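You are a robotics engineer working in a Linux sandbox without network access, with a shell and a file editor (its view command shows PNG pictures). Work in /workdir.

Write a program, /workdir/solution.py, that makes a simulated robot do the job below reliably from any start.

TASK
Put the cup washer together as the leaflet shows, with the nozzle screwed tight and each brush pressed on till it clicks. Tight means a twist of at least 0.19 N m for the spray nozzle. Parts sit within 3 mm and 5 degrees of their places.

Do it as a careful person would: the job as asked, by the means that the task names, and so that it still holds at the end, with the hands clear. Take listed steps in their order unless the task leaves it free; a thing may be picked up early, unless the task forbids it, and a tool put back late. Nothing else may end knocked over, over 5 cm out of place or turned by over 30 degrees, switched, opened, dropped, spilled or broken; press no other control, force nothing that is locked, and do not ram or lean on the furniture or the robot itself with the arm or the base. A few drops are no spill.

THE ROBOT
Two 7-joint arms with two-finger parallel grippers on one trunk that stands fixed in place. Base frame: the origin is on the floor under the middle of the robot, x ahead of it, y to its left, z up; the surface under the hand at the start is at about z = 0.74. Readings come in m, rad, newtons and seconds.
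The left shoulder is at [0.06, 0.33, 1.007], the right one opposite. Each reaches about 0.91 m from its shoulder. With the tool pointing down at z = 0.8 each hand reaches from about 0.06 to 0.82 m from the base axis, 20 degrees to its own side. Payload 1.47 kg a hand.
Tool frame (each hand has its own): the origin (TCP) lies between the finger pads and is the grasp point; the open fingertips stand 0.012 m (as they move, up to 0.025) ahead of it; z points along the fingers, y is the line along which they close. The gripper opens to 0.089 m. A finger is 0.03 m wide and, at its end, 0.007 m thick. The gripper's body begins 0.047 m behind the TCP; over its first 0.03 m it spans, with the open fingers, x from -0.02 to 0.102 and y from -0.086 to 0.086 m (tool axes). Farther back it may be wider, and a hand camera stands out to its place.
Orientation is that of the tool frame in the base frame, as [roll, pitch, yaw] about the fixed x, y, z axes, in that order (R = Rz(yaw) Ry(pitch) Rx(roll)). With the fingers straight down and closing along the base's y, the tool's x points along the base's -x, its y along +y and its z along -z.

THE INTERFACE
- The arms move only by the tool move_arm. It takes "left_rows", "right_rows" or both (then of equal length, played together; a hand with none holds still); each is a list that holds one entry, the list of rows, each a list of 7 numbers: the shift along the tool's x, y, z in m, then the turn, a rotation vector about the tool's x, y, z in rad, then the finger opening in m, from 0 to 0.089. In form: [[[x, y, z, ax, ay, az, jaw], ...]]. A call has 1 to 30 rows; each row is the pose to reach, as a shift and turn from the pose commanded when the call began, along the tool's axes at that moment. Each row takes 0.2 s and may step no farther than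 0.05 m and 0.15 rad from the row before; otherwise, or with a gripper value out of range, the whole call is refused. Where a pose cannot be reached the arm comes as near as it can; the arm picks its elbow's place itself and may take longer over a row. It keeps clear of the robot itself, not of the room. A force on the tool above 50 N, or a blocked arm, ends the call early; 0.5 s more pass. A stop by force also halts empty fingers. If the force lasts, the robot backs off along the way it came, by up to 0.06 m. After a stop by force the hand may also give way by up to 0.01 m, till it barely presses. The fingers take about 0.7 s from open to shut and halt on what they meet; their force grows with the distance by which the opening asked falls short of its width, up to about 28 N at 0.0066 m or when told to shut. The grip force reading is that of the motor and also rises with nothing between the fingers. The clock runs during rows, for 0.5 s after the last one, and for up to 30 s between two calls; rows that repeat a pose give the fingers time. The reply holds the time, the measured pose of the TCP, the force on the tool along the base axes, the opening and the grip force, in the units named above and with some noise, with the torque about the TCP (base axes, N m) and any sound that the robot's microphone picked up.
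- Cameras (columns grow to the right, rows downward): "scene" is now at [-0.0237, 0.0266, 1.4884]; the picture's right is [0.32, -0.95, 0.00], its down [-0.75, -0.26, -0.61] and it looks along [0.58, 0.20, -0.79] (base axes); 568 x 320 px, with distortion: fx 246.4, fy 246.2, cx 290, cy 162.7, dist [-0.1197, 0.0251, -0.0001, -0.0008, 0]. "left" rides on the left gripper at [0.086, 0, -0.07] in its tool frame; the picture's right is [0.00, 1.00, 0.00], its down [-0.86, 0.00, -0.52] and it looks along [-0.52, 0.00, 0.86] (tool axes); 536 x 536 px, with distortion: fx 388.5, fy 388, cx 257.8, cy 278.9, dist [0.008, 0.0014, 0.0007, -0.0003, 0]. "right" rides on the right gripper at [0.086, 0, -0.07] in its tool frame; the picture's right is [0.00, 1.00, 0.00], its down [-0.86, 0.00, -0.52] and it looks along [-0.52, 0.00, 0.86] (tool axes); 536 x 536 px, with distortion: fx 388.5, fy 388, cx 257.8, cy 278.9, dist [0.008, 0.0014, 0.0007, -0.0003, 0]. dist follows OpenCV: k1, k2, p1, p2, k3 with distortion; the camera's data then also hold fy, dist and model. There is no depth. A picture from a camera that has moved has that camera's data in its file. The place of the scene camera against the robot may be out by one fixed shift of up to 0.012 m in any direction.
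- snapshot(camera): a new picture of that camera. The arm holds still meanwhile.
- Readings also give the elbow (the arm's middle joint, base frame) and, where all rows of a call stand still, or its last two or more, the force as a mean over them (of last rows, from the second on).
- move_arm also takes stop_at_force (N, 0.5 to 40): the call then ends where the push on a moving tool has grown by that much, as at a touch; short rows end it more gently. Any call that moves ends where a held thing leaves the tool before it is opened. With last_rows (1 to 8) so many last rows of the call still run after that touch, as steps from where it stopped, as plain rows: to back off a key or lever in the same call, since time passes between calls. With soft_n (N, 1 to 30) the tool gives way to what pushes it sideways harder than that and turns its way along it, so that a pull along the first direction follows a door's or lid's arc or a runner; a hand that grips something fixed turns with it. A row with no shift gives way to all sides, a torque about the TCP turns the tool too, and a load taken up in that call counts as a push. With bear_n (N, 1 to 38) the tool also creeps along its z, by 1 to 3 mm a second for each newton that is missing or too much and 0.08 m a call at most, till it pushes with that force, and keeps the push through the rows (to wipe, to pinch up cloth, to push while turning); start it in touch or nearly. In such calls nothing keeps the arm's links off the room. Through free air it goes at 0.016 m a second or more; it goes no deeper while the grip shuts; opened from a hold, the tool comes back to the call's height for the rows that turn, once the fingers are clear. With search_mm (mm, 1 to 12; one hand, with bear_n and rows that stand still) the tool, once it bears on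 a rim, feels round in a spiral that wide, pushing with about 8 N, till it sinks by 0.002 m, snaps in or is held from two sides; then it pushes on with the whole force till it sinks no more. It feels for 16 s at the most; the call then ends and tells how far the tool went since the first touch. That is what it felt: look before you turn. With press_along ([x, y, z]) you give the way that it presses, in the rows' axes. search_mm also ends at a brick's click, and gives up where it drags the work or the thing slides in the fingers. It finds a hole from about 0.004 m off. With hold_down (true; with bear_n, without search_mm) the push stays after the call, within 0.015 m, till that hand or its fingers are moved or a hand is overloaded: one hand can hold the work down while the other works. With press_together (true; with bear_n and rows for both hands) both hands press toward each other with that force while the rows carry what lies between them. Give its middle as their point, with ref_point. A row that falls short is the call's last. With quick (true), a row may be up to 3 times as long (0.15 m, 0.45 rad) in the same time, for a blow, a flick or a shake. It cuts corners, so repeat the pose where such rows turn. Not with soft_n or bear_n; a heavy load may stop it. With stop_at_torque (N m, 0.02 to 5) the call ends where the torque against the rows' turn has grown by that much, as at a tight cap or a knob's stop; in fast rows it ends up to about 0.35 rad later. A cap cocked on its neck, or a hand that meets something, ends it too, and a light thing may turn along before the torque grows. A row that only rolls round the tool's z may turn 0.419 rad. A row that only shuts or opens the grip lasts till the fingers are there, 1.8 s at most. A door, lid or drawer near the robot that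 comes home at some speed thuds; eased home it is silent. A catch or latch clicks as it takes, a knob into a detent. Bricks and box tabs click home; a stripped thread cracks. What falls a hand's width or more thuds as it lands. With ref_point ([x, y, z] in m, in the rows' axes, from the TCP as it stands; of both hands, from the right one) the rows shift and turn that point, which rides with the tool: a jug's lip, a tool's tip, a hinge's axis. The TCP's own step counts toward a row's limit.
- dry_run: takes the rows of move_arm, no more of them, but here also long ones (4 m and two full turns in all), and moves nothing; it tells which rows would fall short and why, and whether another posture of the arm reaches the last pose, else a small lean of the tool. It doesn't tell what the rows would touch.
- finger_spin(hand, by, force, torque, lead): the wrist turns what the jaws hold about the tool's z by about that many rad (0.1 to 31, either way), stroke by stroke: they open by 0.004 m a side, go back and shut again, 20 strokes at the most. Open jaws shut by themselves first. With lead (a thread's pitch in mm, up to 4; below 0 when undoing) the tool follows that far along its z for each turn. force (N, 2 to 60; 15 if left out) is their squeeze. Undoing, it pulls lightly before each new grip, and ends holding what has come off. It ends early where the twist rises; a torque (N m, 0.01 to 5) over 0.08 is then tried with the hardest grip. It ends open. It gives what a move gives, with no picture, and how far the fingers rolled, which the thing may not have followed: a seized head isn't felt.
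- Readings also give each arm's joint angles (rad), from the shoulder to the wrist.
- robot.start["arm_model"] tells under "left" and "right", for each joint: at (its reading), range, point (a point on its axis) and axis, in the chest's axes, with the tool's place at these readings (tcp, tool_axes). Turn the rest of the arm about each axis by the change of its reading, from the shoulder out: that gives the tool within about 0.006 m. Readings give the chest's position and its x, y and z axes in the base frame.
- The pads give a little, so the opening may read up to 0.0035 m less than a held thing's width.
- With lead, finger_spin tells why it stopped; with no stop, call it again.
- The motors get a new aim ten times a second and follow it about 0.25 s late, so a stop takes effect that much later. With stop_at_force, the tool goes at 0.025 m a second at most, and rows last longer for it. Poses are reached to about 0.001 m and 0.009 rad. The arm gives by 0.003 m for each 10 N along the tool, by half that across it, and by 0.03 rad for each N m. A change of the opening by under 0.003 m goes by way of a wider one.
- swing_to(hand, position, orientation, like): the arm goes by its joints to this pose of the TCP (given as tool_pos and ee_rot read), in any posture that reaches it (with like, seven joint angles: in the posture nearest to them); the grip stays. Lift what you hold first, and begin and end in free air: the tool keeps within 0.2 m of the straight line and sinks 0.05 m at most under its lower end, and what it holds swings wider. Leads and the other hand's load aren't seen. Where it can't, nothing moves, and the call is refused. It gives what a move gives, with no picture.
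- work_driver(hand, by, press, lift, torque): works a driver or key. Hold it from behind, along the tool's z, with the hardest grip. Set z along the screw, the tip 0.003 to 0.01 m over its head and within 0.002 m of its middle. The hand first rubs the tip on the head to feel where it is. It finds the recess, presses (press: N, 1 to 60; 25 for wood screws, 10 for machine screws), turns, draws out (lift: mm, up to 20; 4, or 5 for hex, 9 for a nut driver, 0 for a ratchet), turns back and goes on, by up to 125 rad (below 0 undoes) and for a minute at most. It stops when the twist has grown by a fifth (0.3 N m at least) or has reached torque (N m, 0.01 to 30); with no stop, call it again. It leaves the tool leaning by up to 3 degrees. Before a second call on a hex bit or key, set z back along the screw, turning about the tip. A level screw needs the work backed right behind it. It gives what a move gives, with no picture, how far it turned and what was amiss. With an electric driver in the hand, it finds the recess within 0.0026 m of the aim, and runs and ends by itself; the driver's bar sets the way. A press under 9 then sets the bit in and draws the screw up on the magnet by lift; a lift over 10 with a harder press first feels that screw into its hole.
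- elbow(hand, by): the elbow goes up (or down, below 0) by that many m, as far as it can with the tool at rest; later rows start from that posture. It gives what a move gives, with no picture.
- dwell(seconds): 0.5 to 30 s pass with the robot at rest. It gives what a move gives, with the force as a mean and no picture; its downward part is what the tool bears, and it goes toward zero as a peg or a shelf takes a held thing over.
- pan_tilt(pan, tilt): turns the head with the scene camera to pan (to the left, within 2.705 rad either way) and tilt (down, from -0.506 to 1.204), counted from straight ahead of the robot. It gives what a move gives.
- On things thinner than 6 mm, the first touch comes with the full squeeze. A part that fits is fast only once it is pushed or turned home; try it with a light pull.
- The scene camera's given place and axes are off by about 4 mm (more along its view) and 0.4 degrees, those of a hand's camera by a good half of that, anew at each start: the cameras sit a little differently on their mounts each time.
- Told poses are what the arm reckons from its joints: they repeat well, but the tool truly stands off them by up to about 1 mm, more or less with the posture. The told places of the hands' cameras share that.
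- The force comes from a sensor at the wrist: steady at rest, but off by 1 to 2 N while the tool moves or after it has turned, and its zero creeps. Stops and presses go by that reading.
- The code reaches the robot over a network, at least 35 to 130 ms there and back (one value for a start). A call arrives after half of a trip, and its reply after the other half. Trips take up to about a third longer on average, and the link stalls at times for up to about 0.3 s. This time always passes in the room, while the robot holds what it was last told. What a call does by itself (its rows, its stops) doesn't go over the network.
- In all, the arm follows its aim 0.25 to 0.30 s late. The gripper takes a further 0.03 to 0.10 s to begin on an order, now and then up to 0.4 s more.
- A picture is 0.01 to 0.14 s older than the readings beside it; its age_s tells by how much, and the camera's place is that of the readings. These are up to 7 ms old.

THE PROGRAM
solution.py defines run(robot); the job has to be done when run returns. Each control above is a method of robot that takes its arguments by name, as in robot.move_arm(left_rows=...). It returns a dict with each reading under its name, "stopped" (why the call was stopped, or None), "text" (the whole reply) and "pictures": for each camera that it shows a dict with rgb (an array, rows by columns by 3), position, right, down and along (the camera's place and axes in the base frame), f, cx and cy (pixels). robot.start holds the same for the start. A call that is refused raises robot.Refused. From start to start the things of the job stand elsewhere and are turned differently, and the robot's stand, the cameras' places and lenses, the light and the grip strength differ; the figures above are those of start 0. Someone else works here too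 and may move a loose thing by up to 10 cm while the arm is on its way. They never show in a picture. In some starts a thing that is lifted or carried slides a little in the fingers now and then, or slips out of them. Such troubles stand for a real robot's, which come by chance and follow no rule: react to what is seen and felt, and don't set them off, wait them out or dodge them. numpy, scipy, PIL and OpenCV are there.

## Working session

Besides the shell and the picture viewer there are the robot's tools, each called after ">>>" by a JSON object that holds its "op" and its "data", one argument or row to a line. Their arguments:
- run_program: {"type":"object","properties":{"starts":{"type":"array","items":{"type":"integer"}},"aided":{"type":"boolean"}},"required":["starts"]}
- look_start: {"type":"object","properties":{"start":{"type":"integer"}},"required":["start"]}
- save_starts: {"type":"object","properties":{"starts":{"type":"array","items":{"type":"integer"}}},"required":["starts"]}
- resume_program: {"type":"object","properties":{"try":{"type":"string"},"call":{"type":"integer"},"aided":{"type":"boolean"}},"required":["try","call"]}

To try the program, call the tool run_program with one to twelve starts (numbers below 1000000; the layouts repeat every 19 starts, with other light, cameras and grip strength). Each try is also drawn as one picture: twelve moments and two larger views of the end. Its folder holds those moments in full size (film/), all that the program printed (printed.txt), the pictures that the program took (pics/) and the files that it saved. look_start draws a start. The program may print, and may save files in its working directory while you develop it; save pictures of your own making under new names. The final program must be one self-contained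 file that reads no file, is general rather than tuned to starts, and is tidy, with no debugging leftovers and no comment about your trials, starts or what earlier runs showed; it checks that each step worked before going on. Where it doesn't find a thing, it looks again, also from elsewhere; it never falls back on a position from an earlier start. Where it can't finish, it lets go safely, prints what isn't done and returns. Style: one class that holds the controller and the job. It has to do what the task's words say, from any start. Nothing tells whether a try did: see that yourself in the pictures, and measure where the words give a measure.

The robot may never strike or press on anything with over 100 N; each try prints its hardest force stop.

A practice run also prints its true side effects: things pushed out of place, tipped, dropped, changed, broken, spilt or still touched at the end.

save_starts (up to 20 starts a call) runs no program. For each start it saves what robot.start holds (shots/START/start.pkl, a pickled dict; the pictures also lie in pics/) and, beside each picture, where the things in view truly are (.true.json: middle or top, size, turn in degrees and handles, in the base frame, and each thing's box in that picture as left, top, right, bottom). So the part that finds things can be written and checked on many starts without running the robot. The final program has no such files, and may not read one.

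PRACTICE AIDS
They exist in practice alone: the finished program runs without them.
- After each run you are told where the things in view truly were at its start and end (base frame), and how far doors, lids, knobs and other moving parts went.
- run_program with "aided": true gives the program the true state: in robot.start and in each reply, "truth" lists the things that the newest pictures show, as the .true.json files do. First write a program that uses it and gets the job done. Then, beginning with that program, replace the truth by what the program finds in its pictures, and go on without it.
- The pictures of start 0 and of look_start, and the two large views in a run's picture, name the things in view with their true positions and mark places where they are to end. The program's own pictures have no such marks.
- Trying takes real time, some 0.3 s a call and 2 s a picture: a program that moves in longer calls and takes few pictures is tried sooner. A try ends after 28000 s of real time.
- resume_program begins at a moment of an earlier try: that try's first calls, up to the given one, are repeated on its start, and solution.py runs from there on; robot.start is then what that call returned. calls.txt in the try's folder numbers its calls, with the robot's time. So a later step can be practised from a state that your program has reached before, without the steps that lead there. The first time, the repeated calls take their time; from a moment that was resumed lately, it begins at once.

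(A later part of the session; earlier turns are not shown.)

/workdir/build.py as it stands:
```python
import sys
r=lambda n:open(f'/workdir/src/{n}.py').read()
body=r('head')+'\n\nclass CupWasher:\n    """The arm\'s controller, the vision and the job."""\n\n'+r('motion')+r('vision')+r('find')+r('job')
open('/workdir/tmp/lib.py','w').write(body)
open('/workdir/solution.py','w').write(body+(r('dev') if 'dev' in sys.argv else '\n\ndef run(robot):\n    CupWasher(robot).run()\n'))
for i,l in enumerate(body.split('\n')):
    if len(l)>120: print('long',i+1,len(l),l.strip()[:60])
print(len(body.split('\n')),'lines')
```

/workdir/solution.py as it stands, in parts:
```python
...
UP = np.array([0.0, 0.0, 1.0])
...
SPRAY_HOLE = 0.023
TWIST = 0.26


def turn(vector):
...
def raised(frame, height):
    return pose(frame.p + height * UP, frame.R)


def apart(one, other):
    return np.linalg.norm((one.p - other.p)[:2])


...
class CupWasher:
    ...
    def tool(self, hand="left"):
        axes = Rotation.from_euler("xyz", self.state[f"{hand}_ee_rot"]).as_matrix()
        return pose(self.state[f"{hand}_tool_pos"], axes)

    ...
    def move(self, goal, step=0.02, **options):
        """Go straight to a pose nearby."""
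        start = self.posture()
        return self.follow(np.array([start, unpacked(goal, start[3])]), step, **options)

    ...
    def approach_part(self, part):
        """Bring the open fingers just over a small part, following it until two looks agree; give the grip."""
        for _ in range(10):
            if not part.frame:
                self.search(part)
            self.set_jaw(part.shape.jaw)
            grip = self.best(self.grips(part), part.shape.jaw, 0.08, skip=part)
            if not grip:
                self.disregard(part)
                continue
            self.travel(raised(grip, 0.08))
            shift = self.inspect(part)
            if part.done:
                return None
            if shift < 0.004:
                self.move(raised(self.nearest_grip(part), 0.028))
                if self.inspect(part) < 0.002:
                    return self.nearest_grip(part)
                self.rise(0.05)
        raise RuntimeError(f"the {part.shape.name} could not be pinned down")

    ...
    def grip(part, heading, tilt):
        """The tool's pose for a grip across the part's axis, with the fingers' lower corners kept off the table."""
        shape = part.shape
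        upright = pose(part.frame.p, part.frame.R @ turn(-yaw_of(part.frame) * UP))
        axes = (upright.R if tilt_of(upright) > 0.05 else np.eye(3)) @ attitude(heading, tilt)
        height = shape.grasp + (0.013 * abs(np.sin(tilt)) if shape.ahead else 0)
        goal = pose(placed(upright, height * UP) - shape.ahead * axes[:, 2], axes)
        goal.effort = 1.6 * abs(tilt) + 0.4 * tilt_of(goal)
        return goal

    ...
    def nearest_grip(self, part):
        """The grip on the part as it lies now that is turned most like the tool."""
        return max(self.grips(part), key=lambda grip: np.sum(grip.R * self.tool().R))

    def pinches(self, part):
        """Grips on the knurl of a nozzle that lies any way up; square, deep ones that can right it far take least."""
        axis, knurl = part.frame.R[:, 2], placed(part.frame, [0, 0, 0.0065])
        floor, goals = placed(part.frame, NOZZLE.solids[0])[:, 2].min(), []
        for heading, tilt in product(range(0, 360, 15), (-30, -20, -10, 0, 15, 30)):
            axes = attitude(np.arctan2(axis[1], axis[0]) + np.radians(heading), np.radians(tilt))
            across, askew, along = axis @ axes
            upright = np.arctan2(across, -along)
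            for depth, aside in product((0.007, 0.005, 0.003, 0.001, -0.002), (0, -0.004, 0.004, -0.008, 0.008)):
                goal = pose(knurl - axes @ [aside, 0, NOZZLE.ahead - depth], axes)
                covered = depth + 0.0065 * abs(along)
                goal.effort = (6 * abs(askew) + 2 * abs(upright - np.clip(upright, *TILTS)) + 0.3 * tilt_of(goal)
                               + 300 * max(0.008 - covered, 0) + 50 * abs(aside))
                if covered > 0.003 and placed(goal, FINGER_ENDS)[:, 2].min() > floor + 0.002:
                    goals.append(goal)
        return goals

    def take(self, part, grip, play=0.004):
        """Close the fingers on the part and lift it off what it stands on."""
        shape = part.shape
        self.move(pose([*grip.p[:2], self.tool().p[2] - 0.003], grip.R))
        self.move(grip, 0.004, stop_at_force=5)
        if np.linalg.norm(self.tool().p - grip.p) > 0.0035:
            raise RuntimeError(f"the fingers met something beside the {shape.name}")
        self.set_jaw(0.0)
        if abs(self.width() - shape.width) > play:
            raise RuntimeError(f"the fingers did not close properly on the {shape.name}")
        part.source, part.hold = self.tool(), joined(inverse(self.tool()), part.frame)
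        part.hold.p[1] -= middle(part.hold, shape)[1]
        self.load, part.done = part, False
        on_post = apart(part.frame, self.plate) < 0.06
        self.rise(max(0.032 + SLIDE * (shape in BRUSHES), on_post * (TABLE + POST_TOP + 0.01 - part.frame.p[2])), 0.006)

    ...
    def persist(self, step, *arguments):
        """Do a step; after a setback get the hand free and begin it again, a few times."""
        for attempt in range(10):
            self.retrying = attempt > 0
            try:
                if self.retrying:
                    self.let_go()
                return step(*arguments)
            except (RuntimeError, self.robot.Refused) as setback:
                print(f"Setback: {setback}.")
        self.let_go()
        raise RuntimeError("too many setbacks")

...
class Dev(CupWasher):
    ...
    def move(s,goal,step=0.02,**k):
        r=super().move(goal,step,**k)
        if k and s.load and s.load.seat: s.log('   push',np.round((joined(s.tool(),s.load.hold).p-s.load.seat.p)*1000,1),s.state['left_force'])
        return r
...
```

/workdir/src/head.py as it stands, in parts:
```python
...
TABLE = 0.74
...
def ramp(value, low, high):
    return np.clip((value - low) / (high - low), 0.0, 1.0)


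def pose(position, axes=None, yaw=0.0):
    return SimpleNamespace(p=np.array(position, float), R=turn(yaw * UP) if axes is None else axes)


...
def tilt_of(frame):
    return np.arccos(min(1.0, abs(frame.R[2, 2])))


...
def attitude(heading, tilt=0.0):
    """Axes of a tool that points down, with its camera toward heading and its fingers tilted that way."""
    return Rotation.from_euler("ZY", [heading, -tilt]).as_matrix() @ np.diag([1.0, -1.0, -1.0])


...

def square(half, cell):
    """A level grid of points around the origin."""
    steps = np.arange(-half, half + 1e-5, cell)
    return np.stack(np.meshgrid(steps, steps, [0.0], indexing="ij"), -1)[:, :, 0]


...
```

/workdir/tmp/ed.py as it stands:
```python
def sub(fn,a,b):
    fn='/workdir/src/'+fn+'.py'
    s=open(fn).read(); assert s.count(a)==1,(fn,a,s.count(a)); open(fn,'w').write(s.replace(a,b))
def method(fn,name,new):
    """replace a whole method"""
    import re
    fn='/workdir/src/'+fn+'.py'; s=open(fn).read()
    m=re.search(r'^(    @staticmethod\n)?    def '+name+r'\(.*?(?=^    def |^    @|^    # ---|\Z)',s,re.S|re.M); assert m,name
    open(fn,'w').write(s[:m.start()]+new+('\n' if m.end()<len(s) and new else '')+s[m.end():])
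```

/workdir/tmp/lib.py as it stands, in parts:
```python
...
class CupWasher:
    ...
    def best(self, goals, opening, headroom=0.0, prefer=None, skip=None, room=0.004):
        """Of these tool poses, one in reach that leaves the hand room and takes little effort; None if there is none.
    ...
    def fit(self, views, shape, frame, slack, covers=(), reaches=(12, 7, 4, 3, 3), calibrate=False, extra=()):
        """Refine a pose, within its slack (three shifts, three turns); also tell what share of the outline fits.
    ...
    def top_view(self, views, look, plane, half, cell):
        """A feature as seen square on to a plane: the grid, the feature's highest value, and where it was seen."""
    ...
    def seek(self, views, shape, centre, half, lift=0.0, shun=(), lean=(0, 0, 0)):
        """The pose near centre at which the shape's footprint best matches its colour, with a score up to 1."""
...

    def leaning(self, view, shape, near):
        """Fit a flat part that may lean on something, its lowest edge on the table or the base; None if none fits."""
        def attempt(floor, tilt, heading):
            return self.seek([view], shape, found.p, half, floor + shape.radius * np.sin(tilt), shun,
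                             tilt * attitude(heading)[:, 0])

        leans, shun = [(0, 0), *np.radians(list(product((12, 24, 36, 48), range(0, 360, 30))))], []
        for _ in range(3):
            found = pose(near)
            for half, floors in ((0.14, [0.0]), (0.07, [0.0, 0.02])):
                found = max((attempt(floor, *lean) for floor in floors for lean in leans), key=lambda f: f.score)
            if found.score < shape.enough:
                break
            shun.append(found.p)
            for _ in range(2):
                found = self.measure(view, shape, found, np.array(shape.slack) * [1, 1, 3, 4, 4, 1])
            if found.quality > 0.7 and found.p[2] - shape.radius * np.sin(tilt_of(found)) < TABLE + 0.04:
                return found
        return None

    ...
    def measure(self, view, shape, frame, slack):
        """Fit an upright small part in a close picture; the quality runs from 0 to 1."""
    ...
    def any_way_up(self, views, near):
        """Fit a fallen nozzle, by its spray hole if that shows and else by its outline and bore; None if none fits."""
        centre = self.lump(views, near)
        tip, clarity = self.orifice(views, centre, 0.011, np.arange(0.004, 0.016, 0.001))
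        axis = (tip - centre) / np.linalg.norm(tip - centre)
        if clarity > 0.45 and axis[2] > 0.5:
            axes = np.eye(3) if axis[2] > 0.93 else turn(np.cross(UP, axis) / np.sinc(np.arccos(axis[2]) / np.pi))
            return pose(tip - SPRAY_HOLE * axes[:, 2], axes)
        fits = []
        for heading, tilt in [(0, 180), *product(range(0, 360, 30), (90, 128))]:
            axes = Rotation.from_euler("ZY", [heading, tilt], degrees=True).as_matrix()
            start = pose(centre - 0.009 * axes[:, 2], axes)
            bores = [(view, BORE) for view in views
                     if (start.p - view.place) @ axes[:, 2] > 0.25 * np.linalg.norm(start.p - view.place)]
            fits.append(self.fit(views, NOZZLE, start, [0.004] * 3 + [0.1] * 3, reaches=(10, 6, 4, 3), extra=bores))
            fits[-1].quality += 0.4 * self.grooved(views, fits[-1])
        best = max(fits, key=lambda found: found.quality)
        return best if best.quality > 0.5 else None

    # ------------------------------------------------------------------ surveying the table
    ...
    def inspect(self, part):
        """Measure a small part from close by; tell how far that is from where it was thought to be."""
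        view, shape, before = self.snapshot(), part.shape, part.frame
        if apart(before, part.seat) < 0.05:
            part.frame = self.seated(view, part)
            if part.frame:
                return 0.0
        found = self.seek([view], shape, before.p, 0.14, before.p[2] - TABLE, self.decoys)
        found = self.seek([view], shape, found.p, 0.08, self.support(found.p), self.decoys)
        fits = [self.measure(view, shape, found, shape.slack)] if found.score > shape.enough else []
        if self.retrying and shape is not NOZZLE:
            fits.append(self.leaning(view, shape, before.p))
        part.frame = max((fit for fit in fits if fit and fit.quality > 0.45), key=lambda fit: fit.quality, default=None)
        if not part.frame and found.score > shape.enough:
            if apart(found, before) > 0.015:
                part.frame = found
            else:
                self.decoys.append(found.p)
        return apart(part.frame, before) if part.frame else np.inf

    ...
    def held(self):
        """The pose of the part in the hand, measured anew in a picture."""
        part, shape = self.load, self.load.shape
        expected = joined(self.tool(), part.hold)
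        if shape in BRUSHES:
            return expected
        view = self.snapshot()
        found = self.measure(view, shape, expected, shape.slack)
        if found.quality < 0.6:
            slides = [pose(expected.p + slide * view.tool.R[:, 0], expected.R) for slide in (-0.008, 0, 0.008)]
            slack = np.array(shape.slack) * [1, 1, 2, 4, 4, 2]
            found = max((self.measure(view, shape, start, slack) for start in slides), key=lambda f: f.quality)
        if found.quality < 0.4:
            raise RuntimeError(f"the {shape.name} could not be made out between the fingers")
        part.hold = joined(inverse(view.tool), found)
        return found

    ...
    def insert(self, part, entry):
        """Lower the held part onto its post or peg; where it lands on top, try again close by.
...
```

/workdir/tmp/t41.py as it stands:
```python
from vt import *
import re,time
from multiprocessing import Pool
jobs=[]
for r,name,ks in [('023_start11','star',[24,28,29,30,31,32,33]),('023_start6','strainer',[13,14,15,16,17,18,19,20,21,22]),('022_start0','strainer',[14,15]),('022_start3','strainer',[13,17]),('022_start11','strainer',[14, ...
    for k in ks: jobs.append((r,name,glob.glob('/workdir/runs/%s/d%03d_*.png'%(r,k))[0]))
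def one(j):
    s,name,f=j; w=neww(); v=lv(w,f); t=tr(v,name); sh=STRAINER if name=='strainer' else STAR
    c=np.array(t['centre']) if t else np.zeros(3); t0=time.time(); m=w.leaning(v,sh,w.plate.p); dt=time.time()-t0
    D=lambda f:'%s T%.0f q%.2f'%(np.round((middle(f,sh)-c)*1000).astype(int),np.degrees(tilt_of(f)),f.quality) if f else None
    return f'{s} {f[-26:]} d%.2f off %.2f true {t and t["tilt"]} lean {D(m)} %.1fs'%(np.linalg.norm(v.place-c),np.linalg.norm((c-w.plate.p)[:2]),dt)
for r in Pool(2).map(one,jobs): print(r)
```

```bash
cd /workdir && cat > tmp/e54.py <<'EOF'
import sys; sys.path.insert(0,'/workdir/tmp')
from ed import *
method('find','leaning','''    def leaning(self, view, shape, near):
        """Fit a flat part that may lean on something, its lowest edge on the table or the base; None if none fits."""
        grid, value, _ = self.top_view([view], shape.colour, pose([*near[:2], TABLE + 0.02]), 0.15, 0.001)
        near = grid[np.unravel_index(np.argmax(cv2.GaussianBlur(value, (0, 0), 20)), value.shape)]
        leans = [(0, 0), *np.radians(list(product((12, 24, 36, 48), range(0, 360, 30))))]
        for _ in range(2):
            matches = [self.seek([view], shape, near, 0.08, floor + shape.radius * np.sin(tilt),
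                                 lean=tilt * attitude(heading)[:, 0]) for floor in (0, 0.02) for tilt, heading in leans]
            matches.sort(key=lambda match: -match.score)
            near = matches[0].p
        slack = np.array(shape.slack) * [1, 1, 3, 4, 4, 1]
        fits = [self.measure(view, shape, self.measure(view, shape, match, slack), slack)
                for match in matches[:5] if match.score > shape.enough]
        return surest(fits, 0.7)
''')
sub('head','''def square(half, cell):''','''def surest(fits, least):
    """The fit of the highest quality, if that is over least; else None."""
    return max((fit for fit in fits if fit and fit.quality > least), key=lambda fit: fit.quality, default=None)


def square(half, cell):''')
sub('job','''max((fit for fit in fits if fit and fit.quality > 0.45), key=lambda fit: fit.quality, default=None)''','surest(fits, 0.45)')
sub('find','''        best = max(fits, key=lambda found: found.quality)
        return best if best.quality > 0.5 else None
''','''        return surest(fits, 0.5)
''')
sub('job','''            found = max((self.measure(view, shape, start, slack) for start in slides), key=lambda f: f.quality)
        if found.quality < 0.4:
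''','''            found = surest([self.measure(view, shape, start, slack) for start in slides], 0.4)
        if not found:
''')
EOF
python tmp/e54.py; python build.py dev; cd tmp; python t41.py
```

```text
1347 lines
023_start11 rt11/d024_star_inspect.png d0.25 off 0.10 true 12 lean [-1 -1 -1] T13 q0.84 6.0s
023_start11 rt11/d028_star_inspect.png d0.18 off 0.02 true 49 lean [-1  0  0] T49 q0.86 5.6s
023_start11 rt11/d029_star_inspect.png d0.16 off 0.02 true 49 lean None 5.5s
023_start11 rt11/d030_star_look_at.png d0.19 off 0.02 true 49 lean [ 0 -1 -1] T50 q0.85 5.7s
023_start11 rt11/d031_star_look_at.png d0.15 off 0.02 true 49 lean None 5.5s
023_start11 rt11/d032_star_look_at.png d0.30 off 0.02 true 49 lean [ 0 -5  4] T50 q0.98 6.2s
023_start11 rt11/d033_star_look_at.png d0.19 off 0.02 true 49 lean [ 0 -1  2] T49 q0.94 5.9s
023_start6 /d013_strainer_look_at.png d0.21 off 0.08 true 26 lean [-1 -1  0] T26 q0.91 2.6s
023_start6 /d014_strainer_look_at.png d0.20 off 0.08 true 26 lean None 1.8s
023_start6 /d015_strainer_inspect.png d0.25 off 0.08 true 26 lean [-1 -1  0] T26 q0.84 2.3s
023_start6 /d016_strainer_inspect.png d0.23 off 0.08 true 26 lean None 2.0s
023_start6 /d017_strainer_look_at.png d0.21 off 0.08 true 26 lean [-1 -1  0] T26 q0.92 3.3s
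023_start6 /d018_strainer_look_at.png d0.20 off 0.08 true 26 lean None 2.2s
023_start6 /d019_strainer_inspect.png d0.26 off 0.08 true 26 lean [-1 -1  0] T26 q0.80 2.9s
023_start6 /d020_strainer_inspect.png d0.24 off 0.08 true 26 lean [-2 -1  0] T26 q0.90 2.5s
023_start6 /d021_strainer_look_at.png d0.21 off 0.08 true 26 lean [-1 -1  0] T26 q0.92 2.5s
023_start6 /d022_strainer_look_at.png d0.20 off 0.08 true 26 lean None 2.0s
022_start0 /d014_strainer_inspect.png d0.19 off 0.09 true 23 lean [-1  0  0] T22 q0.97 2.6s
022_start0 d015_strainer_overview.png d0.46 off 0.09 true 23 lean None 2.0s
022_start3 /d013_strainer_inspect.png d0.19 off 0.09 true 24 lean [ 1 -1  0] T24 q0.82 3.0s
022_start3 /d017_strainer_inspect.png d0.24 off 0.09 true 24 lean None 2.6s
022_start11 /d014_strainer_inspect.png d0.22 off 0.09 true 22 lean None 2.1s
022_start11 /d017_strainer_inspect.png d0.18 off 0.09 true 22 lean [-2  0  0] T22 q0.94 2.3s
022_start4 /d014_strainer_inspect.png d0.25 off 0.10 true 173 lean None 1.9s
022_start18 rt18/d027_star_inspect.png d0.22 off 0.09 true 26 lean [1 0 1] T26 q0.99 6.1s
022_start18 rt18/d029_star_inspect.png d0.16 off 0.09 true 26 lean [ 0  0 -1] T26 q0.94 6.5s
023_start0 /d004_survey_calibrate.png d0.45 off 0.14 true 0 lean None 1.8s
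023_start0 /d005_survey_calibrate.png d0.29 off 0.14 true 0 lean [-1 -4  1] T0 q0.84 2.2s
023_start0 /d006_survey_calibrate.png d0.31 off 0.14 true 0 lean None 2.4s
023_start0 /d007_survey_calibrate.png d0.25 off 0.14 true 0 lean [0 4 5] T4 q1.00 1.9s
023_start0 /d008_survey_calibrate.png d0.22 off 0.14 true 0 lean None 1.8s
023_start0 /d009_survey_calibrate.png d0.35 off 0.14 true 0 lean [ -43 -173    6] T62 q0.89 1.9s
023_start3 /d004_survey_calibrate.png d0.45 off 0.16 true 0 lean None 1.9s
023_start3 /d005_survey_calibrate.png d0.30 off 0.16 true 0 lean [2 6 0] T0 q0.94 1.8s
023_start3 /d006_survey_calibrate.png d0.32 off 0.16 true 0 lean [-4  3  0] T0 q0.76 2.3s
023_start3 /d007_survey_calibrate.png d0.26 off 0.16 true 0 lean None 1.7s
023_start3 /d008_survey_calibrate.png d0.23 off 0.16 true 0 lean None 1.7s
023_start3 /d009_survey_calibrate.png d0.36 off 0.16 true 0 lean None 1.8s
```

```bash
cd /workdir && cat > tmp/e55.py <<'EOF'
import sys; sys.path.insert(0,'/workdir/tmp')
from ed import *
sub('find','''        near = grid[np.unravel_index(np.argmax(cv2.GaussianBlur(value, (0, 0), 20)), value.shape)]
''','''        density = cv2.GaussianBlur(value * ramp(np.linalg.norm(grid - near, axis=2), 0.16, 0.06), (0, 0), 20)
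        near = grid[np.unravel_index(np.argmax(density), density.shape)]
''')
sub('find','return surest(fits, 0.7)','return surest([fit for fit in fits if tilt_of(fit) < 0.95], 0.7)')
EOF
python tmp/e55.py; python build.py dev; cd tmp; python t41.py | grep -v "start0 /d00\|start3 /d00"
```

```text
1348 lines
023_start11 rt11/d024_star_inspect.png d0.25 off 0.10 true 12 lean [-1 -1 -1] T13 q0.85 7.7s
023_start11 rt11/d028_star_inspect.png d0.18 off 0.02 true 49 lean [-1  0  0] T49 q0.86 5.4s
023_start11 rt11/d029_star_inspect.png d0.16 off 0.02 true 49 lean None 5.8s
023_start11 rt11/d030_star_look_at.png d0.19 off 0.02 true 49 lean [ 0 -1 -1] T50 q0.85 5.5s
023_start11 rt11/d031_star_look_at.png d0.15 off 0.02 true 49 lean None 5.2s
023_start11 rt11/d032_star_look_at.png d0.30 off 0.02 true 49 lean [ 0 -5  4] T50 q0.99 6.3s
023_start11 rt11/d033_star_look_at.png d0.19 off 0.02 true 49 lean [ 0 -1  2] T49 q0.94 5.6s
023_start6 /d013_strainer_look_at.png d0.21 off 0.08 true 26 lean [-1 -1  0] T26 q0.91 2.4s
023_start6 /d014_strainer_look_at.png d0.20 off 0.08 true 26 lean None 1.9s
023_start6 /d015_strainer_inspect.png d0.25 off 0.08 true 26 lean [-1 -1  0] T26 q0.84 2.2s
023_start6 /d016_strainer_inspect.png d0.23 off 0.08 true 26 lean [-1 -1  0] T26 q0.96 2.4s
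023_start6 /d017_strainer_look_at.png d0.21 off 0.08 true 26 lean [-1 -1  0] T26 q0.92 2.5s
023_start6 /d018_strainer_look_at.png d0.20 off 0.08 true 26 lean None 1.9s
023_start6 /d019_strainer_inspect.png d0.26 off 0.08 true 26 lean [-1 -1  0] T26 q0.80 2.5s
023_start6 /d020_strainer_inspect.png d0.24 off 0.08 true 26 lean [-2 -1  0] T26 q0.89 2.4s
023_start6 /d021_strainer_look_at.png d0.21 off 0.08 true 26 lean [-1 -1  0] T26 q0.91 2.3s
023_start6 /d022_strainer_look_at.png d0.20 off 0.08 true 26 lean None 1.8s
022_start0 /d014_strainer_inspect.png d0.19 off 0.09 true 23 lean [-1  0  0] T22 q0.97 3.4s
022_start0 d015_strainer_overview.png d0.46 off 0.09 true 23 lean None 3.1s
022_start3 /d013_strainer_inspect.png d0.19 off 0.09 true 24 lean [ 1 -1  0] T24 q0.83 2.4s
022_start3 /d017_strainer_inspect.png d0.24 off 0.09 true 24 lean None 2.4s
022_start11 /d014_strainer_inspect.png d0.22 off 0.09 true 22 lean None 1.8s
022_start11 /d017_strainer_inspect.png d0.18 off 0.09 true 22 lean [-2  0  0] T22 q0.95 2.4s
022_start4 /d014_strainer_inspect.png d0.25 off 0.10 true 173 lean None 1.9s
022_start18 rt18/d027_star_inspect.png d0.22 off 0.09 true 26 lean [1 0 1] T26 q0.99 6.8s
022_start18 rt18/d029_star_inspect.png d0.16 off 0.09 true 26 lean [ 0  0 -1] T26 q0.94 6.8s
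```

```bash
cd /workdir && cat > tmp/e56.py <<'EOF'
import sys; sys.path.insert(0,'/workdir/tmp')
from ed import *
sub('head','''def apart(one, other):''','''def backed(grip, distance):
    """A grip drawn back along its way in."""
    return pose(grip.p + distance * grip.way, grip.R)


def apart(one, other):''')
sub('job','''        axes = (upright.R if tilt_of(upright) > 0.05 else np.eye(3)) @ attitude(heading, tilt)
''','''        lean = upright.R if tilt_of(upright) > 0.05 else np.eye(3)
        axes = lean @ attitude(heading, tilt)
''')
sub('job','''        goal.effort = 1.6 * abs(tilt) + 0.4 * tilt_of(goal)
''','''        goal.way, goal.effort = lean[:, 2], 1.6 * abs(tilt) + 0.4 * tilt_of(goal)
''')
sub('job','''                covered = depth + 0.0065 * abs(along)
''','''                goal.way, covered = UP, depth + 0.0065 * abs(along)
''')
sub('job','''        self.move(pose([*grip.p[:2], self.tool().p[2] - 0.003], grip.R))
''','''        self.move(backed(grip, (self.tool().p - grip.p) @ grip.way - 0.003))
''')
sub('job','self.move(raised(self.nearest_grip(part), 0.028))','self.move(backed(self.nearest_grip(part), 0.028))')
sub('job','''        for attempt in range(10):
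            self.retrying = attempt > 0
''','''        deadline = self.state["time_s"] + PATIENCE
        for attempt in range(10):
            self.retrying = attempt > 0
            if self.state["time_s"] > deadline:
                break
''')
sub('head','TWIST = 0.26\n','TWIST = 0.26\nPATIENCE = 1200\n')
EOF
python tmp/e56.py; python build.py dev; cat >> solution.py <<'EOF'


class Exp(Dev):
    def press_on(s,part): pass
    def screw_on(s,part): pass
_run=run
def run(robot):
    global Dev
    print(sorted(robot.start.keys()))
    Dev=Exp; _run(robot)
EOF
awk '$0 ~ /17[0-9]\.[0-9]/' runs/023_start11/calls.txt | head -8 | cut -c1-150; head -3 runs/023_start11/calls.txt | cut -c1-200
```

```text
1358 lines
99 172.5 s move_arm
100 173.6 s move_arm
101 175.4 s move_arm
102 176.5 s move_arm
103 178.7 s move_arm
104 178.8 s snapshot
489 1170.7 s move_arm
490 1173.9 s move_arm
1 3.1 s move_arm
2 6.7 s move_arm
3 10.2 s move_arm
```

>>> {"op": "resume_program", "data": {
  "try": "023_start11",
  "call": 103,
  "aided": true
}}

```text
start 11: the program ran to its end; ended at 573 s after 196 calls; force stops 0; side effects: none; picture: runs/024_start11/film.png
truly, at the start (base frame, m): round strainer middle [0.515, 0.404, 0.748], turned -22.0 degrees; rinser star middle [0.485, 0.267, 0.748], turned 67.0 degrees; spray nozzle middle [0.657, 0.065, 0.751], turned 24.0 degrees; short brush middle [0.568, -0.032, 0.818], turned 95.0 degrees; tall brush middle [0.743, -0.016, 0.836], turned 95.0 degrees; short brush middle [0.655, -0.024, 0.818], turned 95.0 degrees; brush rest middle [0.655, -0.024, 0.755], turned -85.0 degrees
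truly, at the end (base frame, m): round strainer middle [0.675, 0.354, 0.768], turned -5.0 degrees; rinser star middle [0.675, 0.353, 0.784], turned -29.0 degrees; spray nozzle middle [0.657, 0.065, 0.751], turned 24.0 degrees; short brush middle [0.568, -0.032, 0.818], turned 95.0 degrees; tall brush middle [0.743, -0.016, 0.836], turned 95.0 degrees; short brush middle [0.655, -0.024, 0.818], turned 95.0 degrees; cup washer leaflet middle [0.902, 0.28, 0.873], turned -92.0 degrees
['arm_model', 'chest axes', 'chest position', 'head pan, tilt', "left joints allow a turn about the tool's z of", 'left_ee_rot', 'left_elbow', 'left_force', 'left_grip_force', 'left_gripper_width', 'left_joint angles', 'left_tool_pos', 'left_torque', 'pictures', 'right_ee_rot', 'right_elbow', 'right_force', 'right_grip_force', 'right_gripper_width', 'right_joint angles', 'right_tool_pos', 'right_torque', 'stopped', 'text', 'time_s', 'truth']
Setback: the strainer was not found.
Setback: the star could not be pinned down.
The cup washer is put together.
elbow 0.177 J5 0.56 t 573 pics 74 swings 12 star pecks 0 []
```

```bash
cd /workdir && python build.py dev && cp -r src tmp/src_ctx_a
```

```text
1358 lines
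```

>>> {"op": "run_program", "data": {
  "starts": [100,101,102,103,104,105,106,107,108,109],
  "aided": true
}}

```text
start 100: the program ran to its end; ended at 455 s after 206 calls; force stops 0; side effects: none; picture: runs/025_start100/film.png
truly, at the start (base frame, m): round strainer middle [0.348, 0.4, 0.748], turned 38.0 degrees; rinser star middle [0.401, 0.262, 0.748], turned -6.0 degrees; spray nozzle middle [0.649, -0.12, 0.751], turned -45.0 degrees; short brush middle [0.471, 0.003, 0.818], turned 94.0 degrees; tall brush middle [0.646, 0.014, 0.836], turned 94.0 degrees; short brush middle [0.559, 0.009, 0.818], turned 94.0 degrees; brush rest middle [0.559, 0.009, 0.755], turned -86.0 degrees; red line plug middle [0.6, -0.233, 0.748], turned -18.0 degrees; blue line plug middle [0.654, -0.233, 0.748], turned -18.0 degrees; yellow line plug middle [0.708, -0.233, 0.748], turned -18.0 degrees; cup washer leaflet middle [0.814, 0.191, 0.873], turned -94.0 degrees; white line plug middle [0.762, -0.233, 0.748], turned -18.0 degrees
truly, at the end (base frame, m): round strainer middle [0.574, 0.303, 0.768], turned 35.0 degrees; rinser star middle [0.575, 0.303, 0.784], turned -30.0 degrees; spray nozzle middle [0.575, 0.303, 0.803], turned 33.0 degrees; short brush middle [0.575, 0.099, 0.819], turned 0.0 degrees; tall brush middle [0.575, 0.157, 0.836], turned 90.0 degrees; short brush middle [0.575, 0.215, 0.819], turned -180.0 degrees; brush rest middle [0.559, 0.009, 0.755], turned -86.0 degrees; cup washer leaflet middle [0.814, 0.191, 0.873], turned -94.0 degrees
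The cup washer is put together.
elbow 0.164 J5 0.38 t 455 pics 40 swings 5 star pecks 5 []

start 101: the program ran to its end; ended at 574 s after 270 calls; force stops 0; side effects: none; picture: runs/025_start101/film.png
truly, at the start (base frame, m): round strainer middle [0.423, 0.481, 0.748], turned 73.0 degrees; rinser star middle [0.519, 0.255, 0.748], turned -5.0 degrees; spray nozzle middle [0.419, 0.253, 0.751], turned 69.0 degrees; short brush middle [0.428, 0.074, 0.818], turned 95.0 degrees; tall brush middle [0.604, 0.088, 0.836], turned 95.0 degrees; short brush middle [0.516, 0.081, 0.818], turned 95.0 degrees; brush rest middle [0.516, 0.081, 0.755], turned -85.0 degrees; red line plug middle [0.65, -0.133, 0.748], turned -18.0 degrees; blue line plug middle [0.704, -0.133, 0.748], turned -18.0 degrees
truly, at the end (base frame, m): round strainer middle [0.625, 0.404, 0.768], turned 75.0 degrees; rinser star middle [0.625, 0.404, 0.784], turned -30.0 degrees; spray nozzle middle [0.625, 0.403, 0.803], turned 147.0 degrees; short brush middle [0.625, 0.199, 0.819], turned 10.0 degrees; tall brush middle [0.625, 0.257, 0.836], turned 90.0 degrees; short brush middle [0.625, 0.315, 0.819], turned -175.0 degrees; cup washer leaflet middle [0.847, 0.329, 0.873], turned -79.0 degrees; brush rest middle [0.516, 0.081, 0.755], turned -85.0 degrees
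Setback: the nozzle slipped out of the fingers.
Setback: the nozzle slipped out of the fingers.
The cup washer is put together.
elbow 0.220 J5 0.39 t 574 pics 63 swings 11 star pecks 0 ['T87', 'T0', 'T0']

start 102: the program ran to its end; ended at 428 s after 188 calls; force stops 0; side effects: none; picture: runs/025_start102/film.png
truly, at the start (base frame, m): round strainer middle [0.459, 0.38, 0.748], turned 106.0 degrees; rinser star middle [0.501, 0.2, 0.748], turned 3.0 degrees; spray nozzle middle [0.408, 0.23, 0.751], turned 123.0 degrees; short brush middle [0.531, -0.01, 0.818], turned 110.0 degrees; tall brush middle [0.697, 0.049, 0.836], turned 110.0 degrees; short brush middle [0.614, 0.019, 0.818], turned 110.0 degrees; brush rest middle [0.614, 0.019, 0.755], turned -70.0 degrees; red line plug middle [0.65, -0.183, 0.748], turned -18.0 degrees; blue line plug middle [0.704, -0.183, 0.748], turned -18.0 degrees; yellow line plug middle [0.758, -0.183, 0.748], turned -18.0 degrees
truly, at the end (base frame, m): round strainer middle [0.625, 0.354, 0.768], turned 105.0 degrees; rinser star middle [0.625, 0.353, 0.784], turned 30.0 degrees; spray nozzle middle [0.625, 0.353, 0.803], turned 78.0 degrees; short brush middle [0.625, 0.149, 0.819], turned 20.0 degrees; tall brush middle [0.625, 0.207, 0.836], turned 110.0 degrees; short brush middle [0.625, 0.265, 0.819], turned -160.0 degrees; brush rest middle [0.614, 0.019, 0.755], turned -70.0 degrees
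The cup washer is put together.
elbow 0.207 J5 0.31 t 428 pics 40 swings 7 star pecks 0 []

start 103: the program ran to its end; ended at 432 s after 189 calls; force stops 0; side effects: none; picture: runs/025_start103/film.png
truly, at the start (base frame, m): round strainer middle [0.455, 0.487, 0.748], turned 27.0 degrees; rinser star middle [0.457, 0.295, 0.748], turned -96.0 degrees; spray nozzle middle [0.579, -0.058, 0.751], turned 40.0 degrees; short brush middle [0.483, 0.125, 0.818], turned 78.0 degrees; tall brush middle [0.655, 0.087, 0.836], turned 78.0 degrees; short brush middle [0.569, 0.106, 0.818], turned 78.0 degrees; brush rest middle [0.569, 0.106, 0.755], turned -102.0 degrees; red line plug middle [0.65, -0.133, 0.748], turned -18.0 degrees; blue line plug middle [0.704, -0.133, 0.748], turned -18.0 degrees; yellow line plug middle [0.758, -0.133, 0.748], turned -18.0 degrees
truly, at the end (base frame, m): round strainer middle [0.624, 0.403, 0.768], turned 27.0 degrees; rinser star middle [0.624, 0.403, 0.784], turned -89.0 degrees; spray nozzle middle [0.625, 0.403, 0.803], turned 6.0 degrees; short brush middle [0.625, 0.199, 0.819], turned -10.0 degrees; tall brush middle [0.625, 0.257, 0.836], turned 80.0 degrees; short brush middle [0.625, 0.315, 0.819], turned 171.0 degrees; brush rest middle [0.569, 0.106, 0.755], turned -102.0 degrees; cup washer leaflet middle [0.848, 0.35, 0.873], turned -87.0 degrees
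The cup washer is put together.
elbow 0.242 J5 0.34 t 432 pics 40 swings 7 star pecks 0 []

start 104: the program ran to its end; ended at 460 s after 215 calls; force stops 0; side effects: none; picture: runs/025_start104/film.png
truly, at the start (base frame, m): round strainer middle [0.423, 0.431, 0.748], turned 143.0 degrees; rinser star middle [0.433, 0.288, 0.748], turned -82.0 degrees; spray nozzle middle [0.351, 0.112, 0.751], turned 167.0 degrees; short brush middle [0.428, 0.028, 0.818], turned 65.0 degrees; tall brush middle [0.588, -0.046, 0.836], turned 65.0 degrees; short brush middle [0.508, -0.009, 0.818], turned 65.0 degrees; brush rest middle [0.508, -0.009, 0.755], turned -115.0 degrees; red line plug middle [0.6, -0.183, 0.748], turned -18.0 degrees; blue line plug middle [0.654, -0.183, 0.748], turned -18.0 degrees; yellow line plug middle [0.708, -0.183, 0.748], turned -18.0 degrees
truly, at the end (base frame, m): round strainer middle [0.575, 0.353, 0.768], turned 147.0 degrees; rinser star middle [0.575, 0.353, 0.784], turned -90.0 degrees; spray nozzle middle [0.575, 0.353, 0.803], turned 145.0 degrees; short brush middle [0.575, 0.149, 0.819], turned -20.0 degrees; tall brush middle [0.575, 0.207, 0.836], turned 70.0 degrees; short brush middle [0.575, 0.265, 0.819], turned 150.0 degrees; cup washer leaflet middle [0.773, 0.28, 0.873], turned -94.0 degrees
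The cup washer is put together.
elbow 0.207 J5 0.22 t 459 pics 41 swings 7 star pecks 5 []

start 105: the program ran to its end; ended at 454 s after 195 calls; force stops 0; side effects: none; picture: runs/025_start105/film.png
truly, at the start (base frame, m): round strainer middle [0.473, 0.403, 0.748], turned -56.0 degrees; rinser star middle [0.443, 0.203, 0.748], turned -36.0 degrees; spray nozzle middle [0.689, 0.011, 0.751], turned 34.0 degrees; short brush middle [0.41, 0.011, 0.818], turned 90.0 degrees; tall brush middle [0.586, 0.011, 0.836], turned 90.0 degrees; short brush middle [0.498, 0.011, 0.818], turned 90.0 degrees; brush rest middle [0.498, 0.011, 0.755], turned -90.0 degrees; red line plug middle [0.65, -0.233, 0.748], turned -18.0 degrees; blue line plug middle [0.704, -0.233, 0.748], turned -18.0 degrees; yellow line plug middle [0.758, -0.233, 0.748], turned -18.0 degrees
truly, at the end (base frame, m): round strainer middle [0.625, 0.304, 0.768], turned -56.0 degrees; rinser star middle [0.624, 0.304, 0.784], turned -28.0 degrees; spray nozzle middle [0.625, 0.303, 0.803], turned 35.0 degrees; short brush middle [0.625, 0.099, 0.819], turned 0.0 degrees; tall brush middle [0.625, 0.157, 0.836], turned 90.0 degrees; short brush middle [0.625, 0.215, 0.819], turned 180.0 degrees; brush rest middle [0.498, 0.011, 0.755], turned -90.0 degrees; cup washer leaflet middle [0.875, 0.222, 0.873], turned -95.0 degrees
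The cup washer is put together.
elbow 0.164 J5 0.29 t 454 pics 41 swings 9 star pecks 0 []

start 106: the program ran to its end; ended at 431 s after 184 calls; force stops 0; side effects: none; picture: runs/025_start106/film.png
truly, at the start (base frame, m): round strainer middle [0.515, 0.404, 0.748], turned -22.0 degrees; rinser star middle [0.485, 0.267, 0.748], turned 67.0 degrees; spray nozzle middle [0.657, 0.065, 0.751], turned 24.0 degrees; short brush middle [0.568, -0.032, 0.818], turned 95.0 degrees; tall brush middle [0.743, -0.016, 0.836], turned 95.0 degrees; short brush middle [0.655, -0.024, 0.818], turned 95.0 degrees
truly, at the end (base frame, m): round strainer middle [0.674, 0.353, 0.768], turned -18.0 degrees; rinser star middle [0.674, 0.353, 0.784], turned 89.0 degrees; spray nozzle middle [0.675, 0.353, 0.803], turned 12.0 degrees; short brush middle [0.675, 0.149, 0.819], turned 11.0 degrees; tall brush middle [0.675, 0.207, 0.836], turned 100.0 degrees; short brush middle [0.675, 0.265, 0.819], turned -170.0 degrees; cup washer leaflet middle [0.902, 0.281, 0.873], turned -92.0 degrees
The cup washer is put together.
elbow 0.195 J5 0.37 t 431 pics 40 swings 5 star pecks 0 []

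start 107: the program ran to its end; ended at 484 s after 210 calls; force stops 0; side effects: none; picture: runs/025_start107/film.png
truly, at the start (base frame, m): round strainer middle [0.387, 0.377, 0.748], turned 65.0 degrees; rinser star middle [0.455, 0.213, 0.748], turned -25.0 degrees; spray nozzle middle [0.367, 0.173, 0.751], turned -92.0 degrees; short brush middle [0.426, 0.076, 0.818], turned 76.0 degrees; tall brush middle [0.597, 0.034, 0.836], turned 76.0 degrees; short brush middle [0.511, 0.055, 0.818], turned 76.0 degrees; brush rest middle [0.511, 0.055, 0.755], turned -104.0 degrees; red line plug middle [0.6, -0.183, 0.748], turned -18.0 degrees; blue line plug middle [0.654, -0.183, 0.748], turned -18.0 degrees; yellow line plug middle [0.708, -0.183, 0.748], turned -18.0 degrees; white line plug middle [0.762, -0.183, 0.748], turned -18.0 degrees; cup washer leaflet middle [0.79, 0.282, 0.873], turned -99.0 degrees
truly, at the end (base frame, m): round strainer middle [0.575, 0.354, 0.768], turned 64.0 degrees; rinser star middle [0.574, 0.353, 0.784], turned -30.0 degrees; spray nozzle middle [0.575, 0.353, 0.803], turned -96.0 degrees; short brush middle [0.575, 0.149, 0.819], turned -10.0 degrees; tall brush middle [0.575, 0.207, 0.836], turned 80.0 degrees; short brush middle [0.575, 0.265, 0.819], turned 170.0 degrees; brush rest middle [0.511, 0.055, 0.755], turned -104.0 degrees; cup washer leaflet middle [0.79, 0.282, 0.873], turned -99.0 degrees
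The cup washer is put together.
elbow 0.213 J5 0.22 t 484 pics 40 swings 8 star pecks 5 []

start 108: the program ran to its end; ended at 437 s after 188 calls; force stops 0; side effects: none; picture: runs/025_start108/film.png
truly, at the start (base frame, m): round strainer middle [0.456, 0.526, 0.748], turned 45.0 degrees; rinser star middle [0.467, 0.299, 0.748], turned -57.0 degrees; spray nozzle middle [0.544, 0.203, 0.751], turned -99.0 degrees; short brush middle [0.41, 0.078, 0.818], turned 79.0 degrees; tall brush middle [0.583, 0.044, 0.836], turned 79.0 degrees; short brush middle [0.497, 0.061, 0.818], turned 79.0 degrees; brush rest middle [0.497, 0.061, 0.755], turned -101.0 degrees; red line plug middle [0.65, -0.133, 0.748], turned -18.0 degrees; blue line plug middle [0.704, -0.133, 0.748], turned -18.0 degrees; yellow line plug middle [0.758, -0.133, 0.748], turned -18.0 degrees
truly, at the end (base frame, m): round strainer middle [0.625, 0.402, 0.768], turned 46.0 degrees; rinser star middle [0.625, 0.403, 0.784], turned -31.0 degrees; spray nozzle middle [0.625, 0.403, 0.803], turned -21.0 degrees; short brush middle [0.625, 0.199, 0.819], turned -10.0 degrees; tall brush middle [0.625, 0.257, 0.836], turned 80.0 degrees; short brush middle [0.625, 0.315, 0.819], turned 170.0 degrees; cup washer leaflet middle [0.871, 0.263, 0.873], turned -103.0 degrees; brush rest middle [0.497, 0.061, 0.755], turned -101.0 degrees
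The cup washer is put together.
elbow 0.216 J5 0.35 t 437 pics 40 swings 8 star pecks 0 []

start 109: the program ran to its end; ended at 449 s after 198 calls; force stops 0; side effects: none; picture: runs/025_start109/film.png
truly, at the start (base frame, m): round strainer middle [0.481, 0.41, 0.748], turned -113.0 degrees; rinser star middle [0.45, 0.209, 0.748], turned 60.0 degrees; spray nozzle middle [0.571, 0.19, 0.751], turned -154.0 degrees; short brush middle [0.55, 0.007, 0.818], turned 76.0 degrees; tall brush middle [0.721, -0.035, 0.836], turned 76.0 degrees; short brush middle [0.635, -0.014, 0.818], turned 76.0 degrees; brush rest middle [0.635, -0.014, 0.755], turned -104.0 degrees; red line plug middle [0.7, -0.183, 0.748], turned -18.0 degrees; blue line plug middle [0.754, -0.183, 0.748], turned -18.0 degrees; yellow line plug middle [0.808, -0.183, 0.748], turned -18.0 degrees
truly, at the end (base frame, m): round strainer middle [0.675, 0.354, 0.768], turned -125.0 degrees; rinser star middle [0.674, 0.353, 0.784], turned 28.0 degrees; spray nozzle middle [0.675, 0.353, 0.803], turned -95.0 degrees; short brush middle [0.675, 0.149, 0.819], turned -10.0 degrees; tall brush middle [0.675, 0.207, 0.836], turned 80.0 degrees; short brush middle [0.675, 0.265, 0.819], turned 171.0 degrees
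The cup washer is put together.
elbow 0.198 J5 0.36 t 448 pics 38 swings 8 star pecks 0 ['peck strainer', 'peck strainer', 'peck strainer']
```

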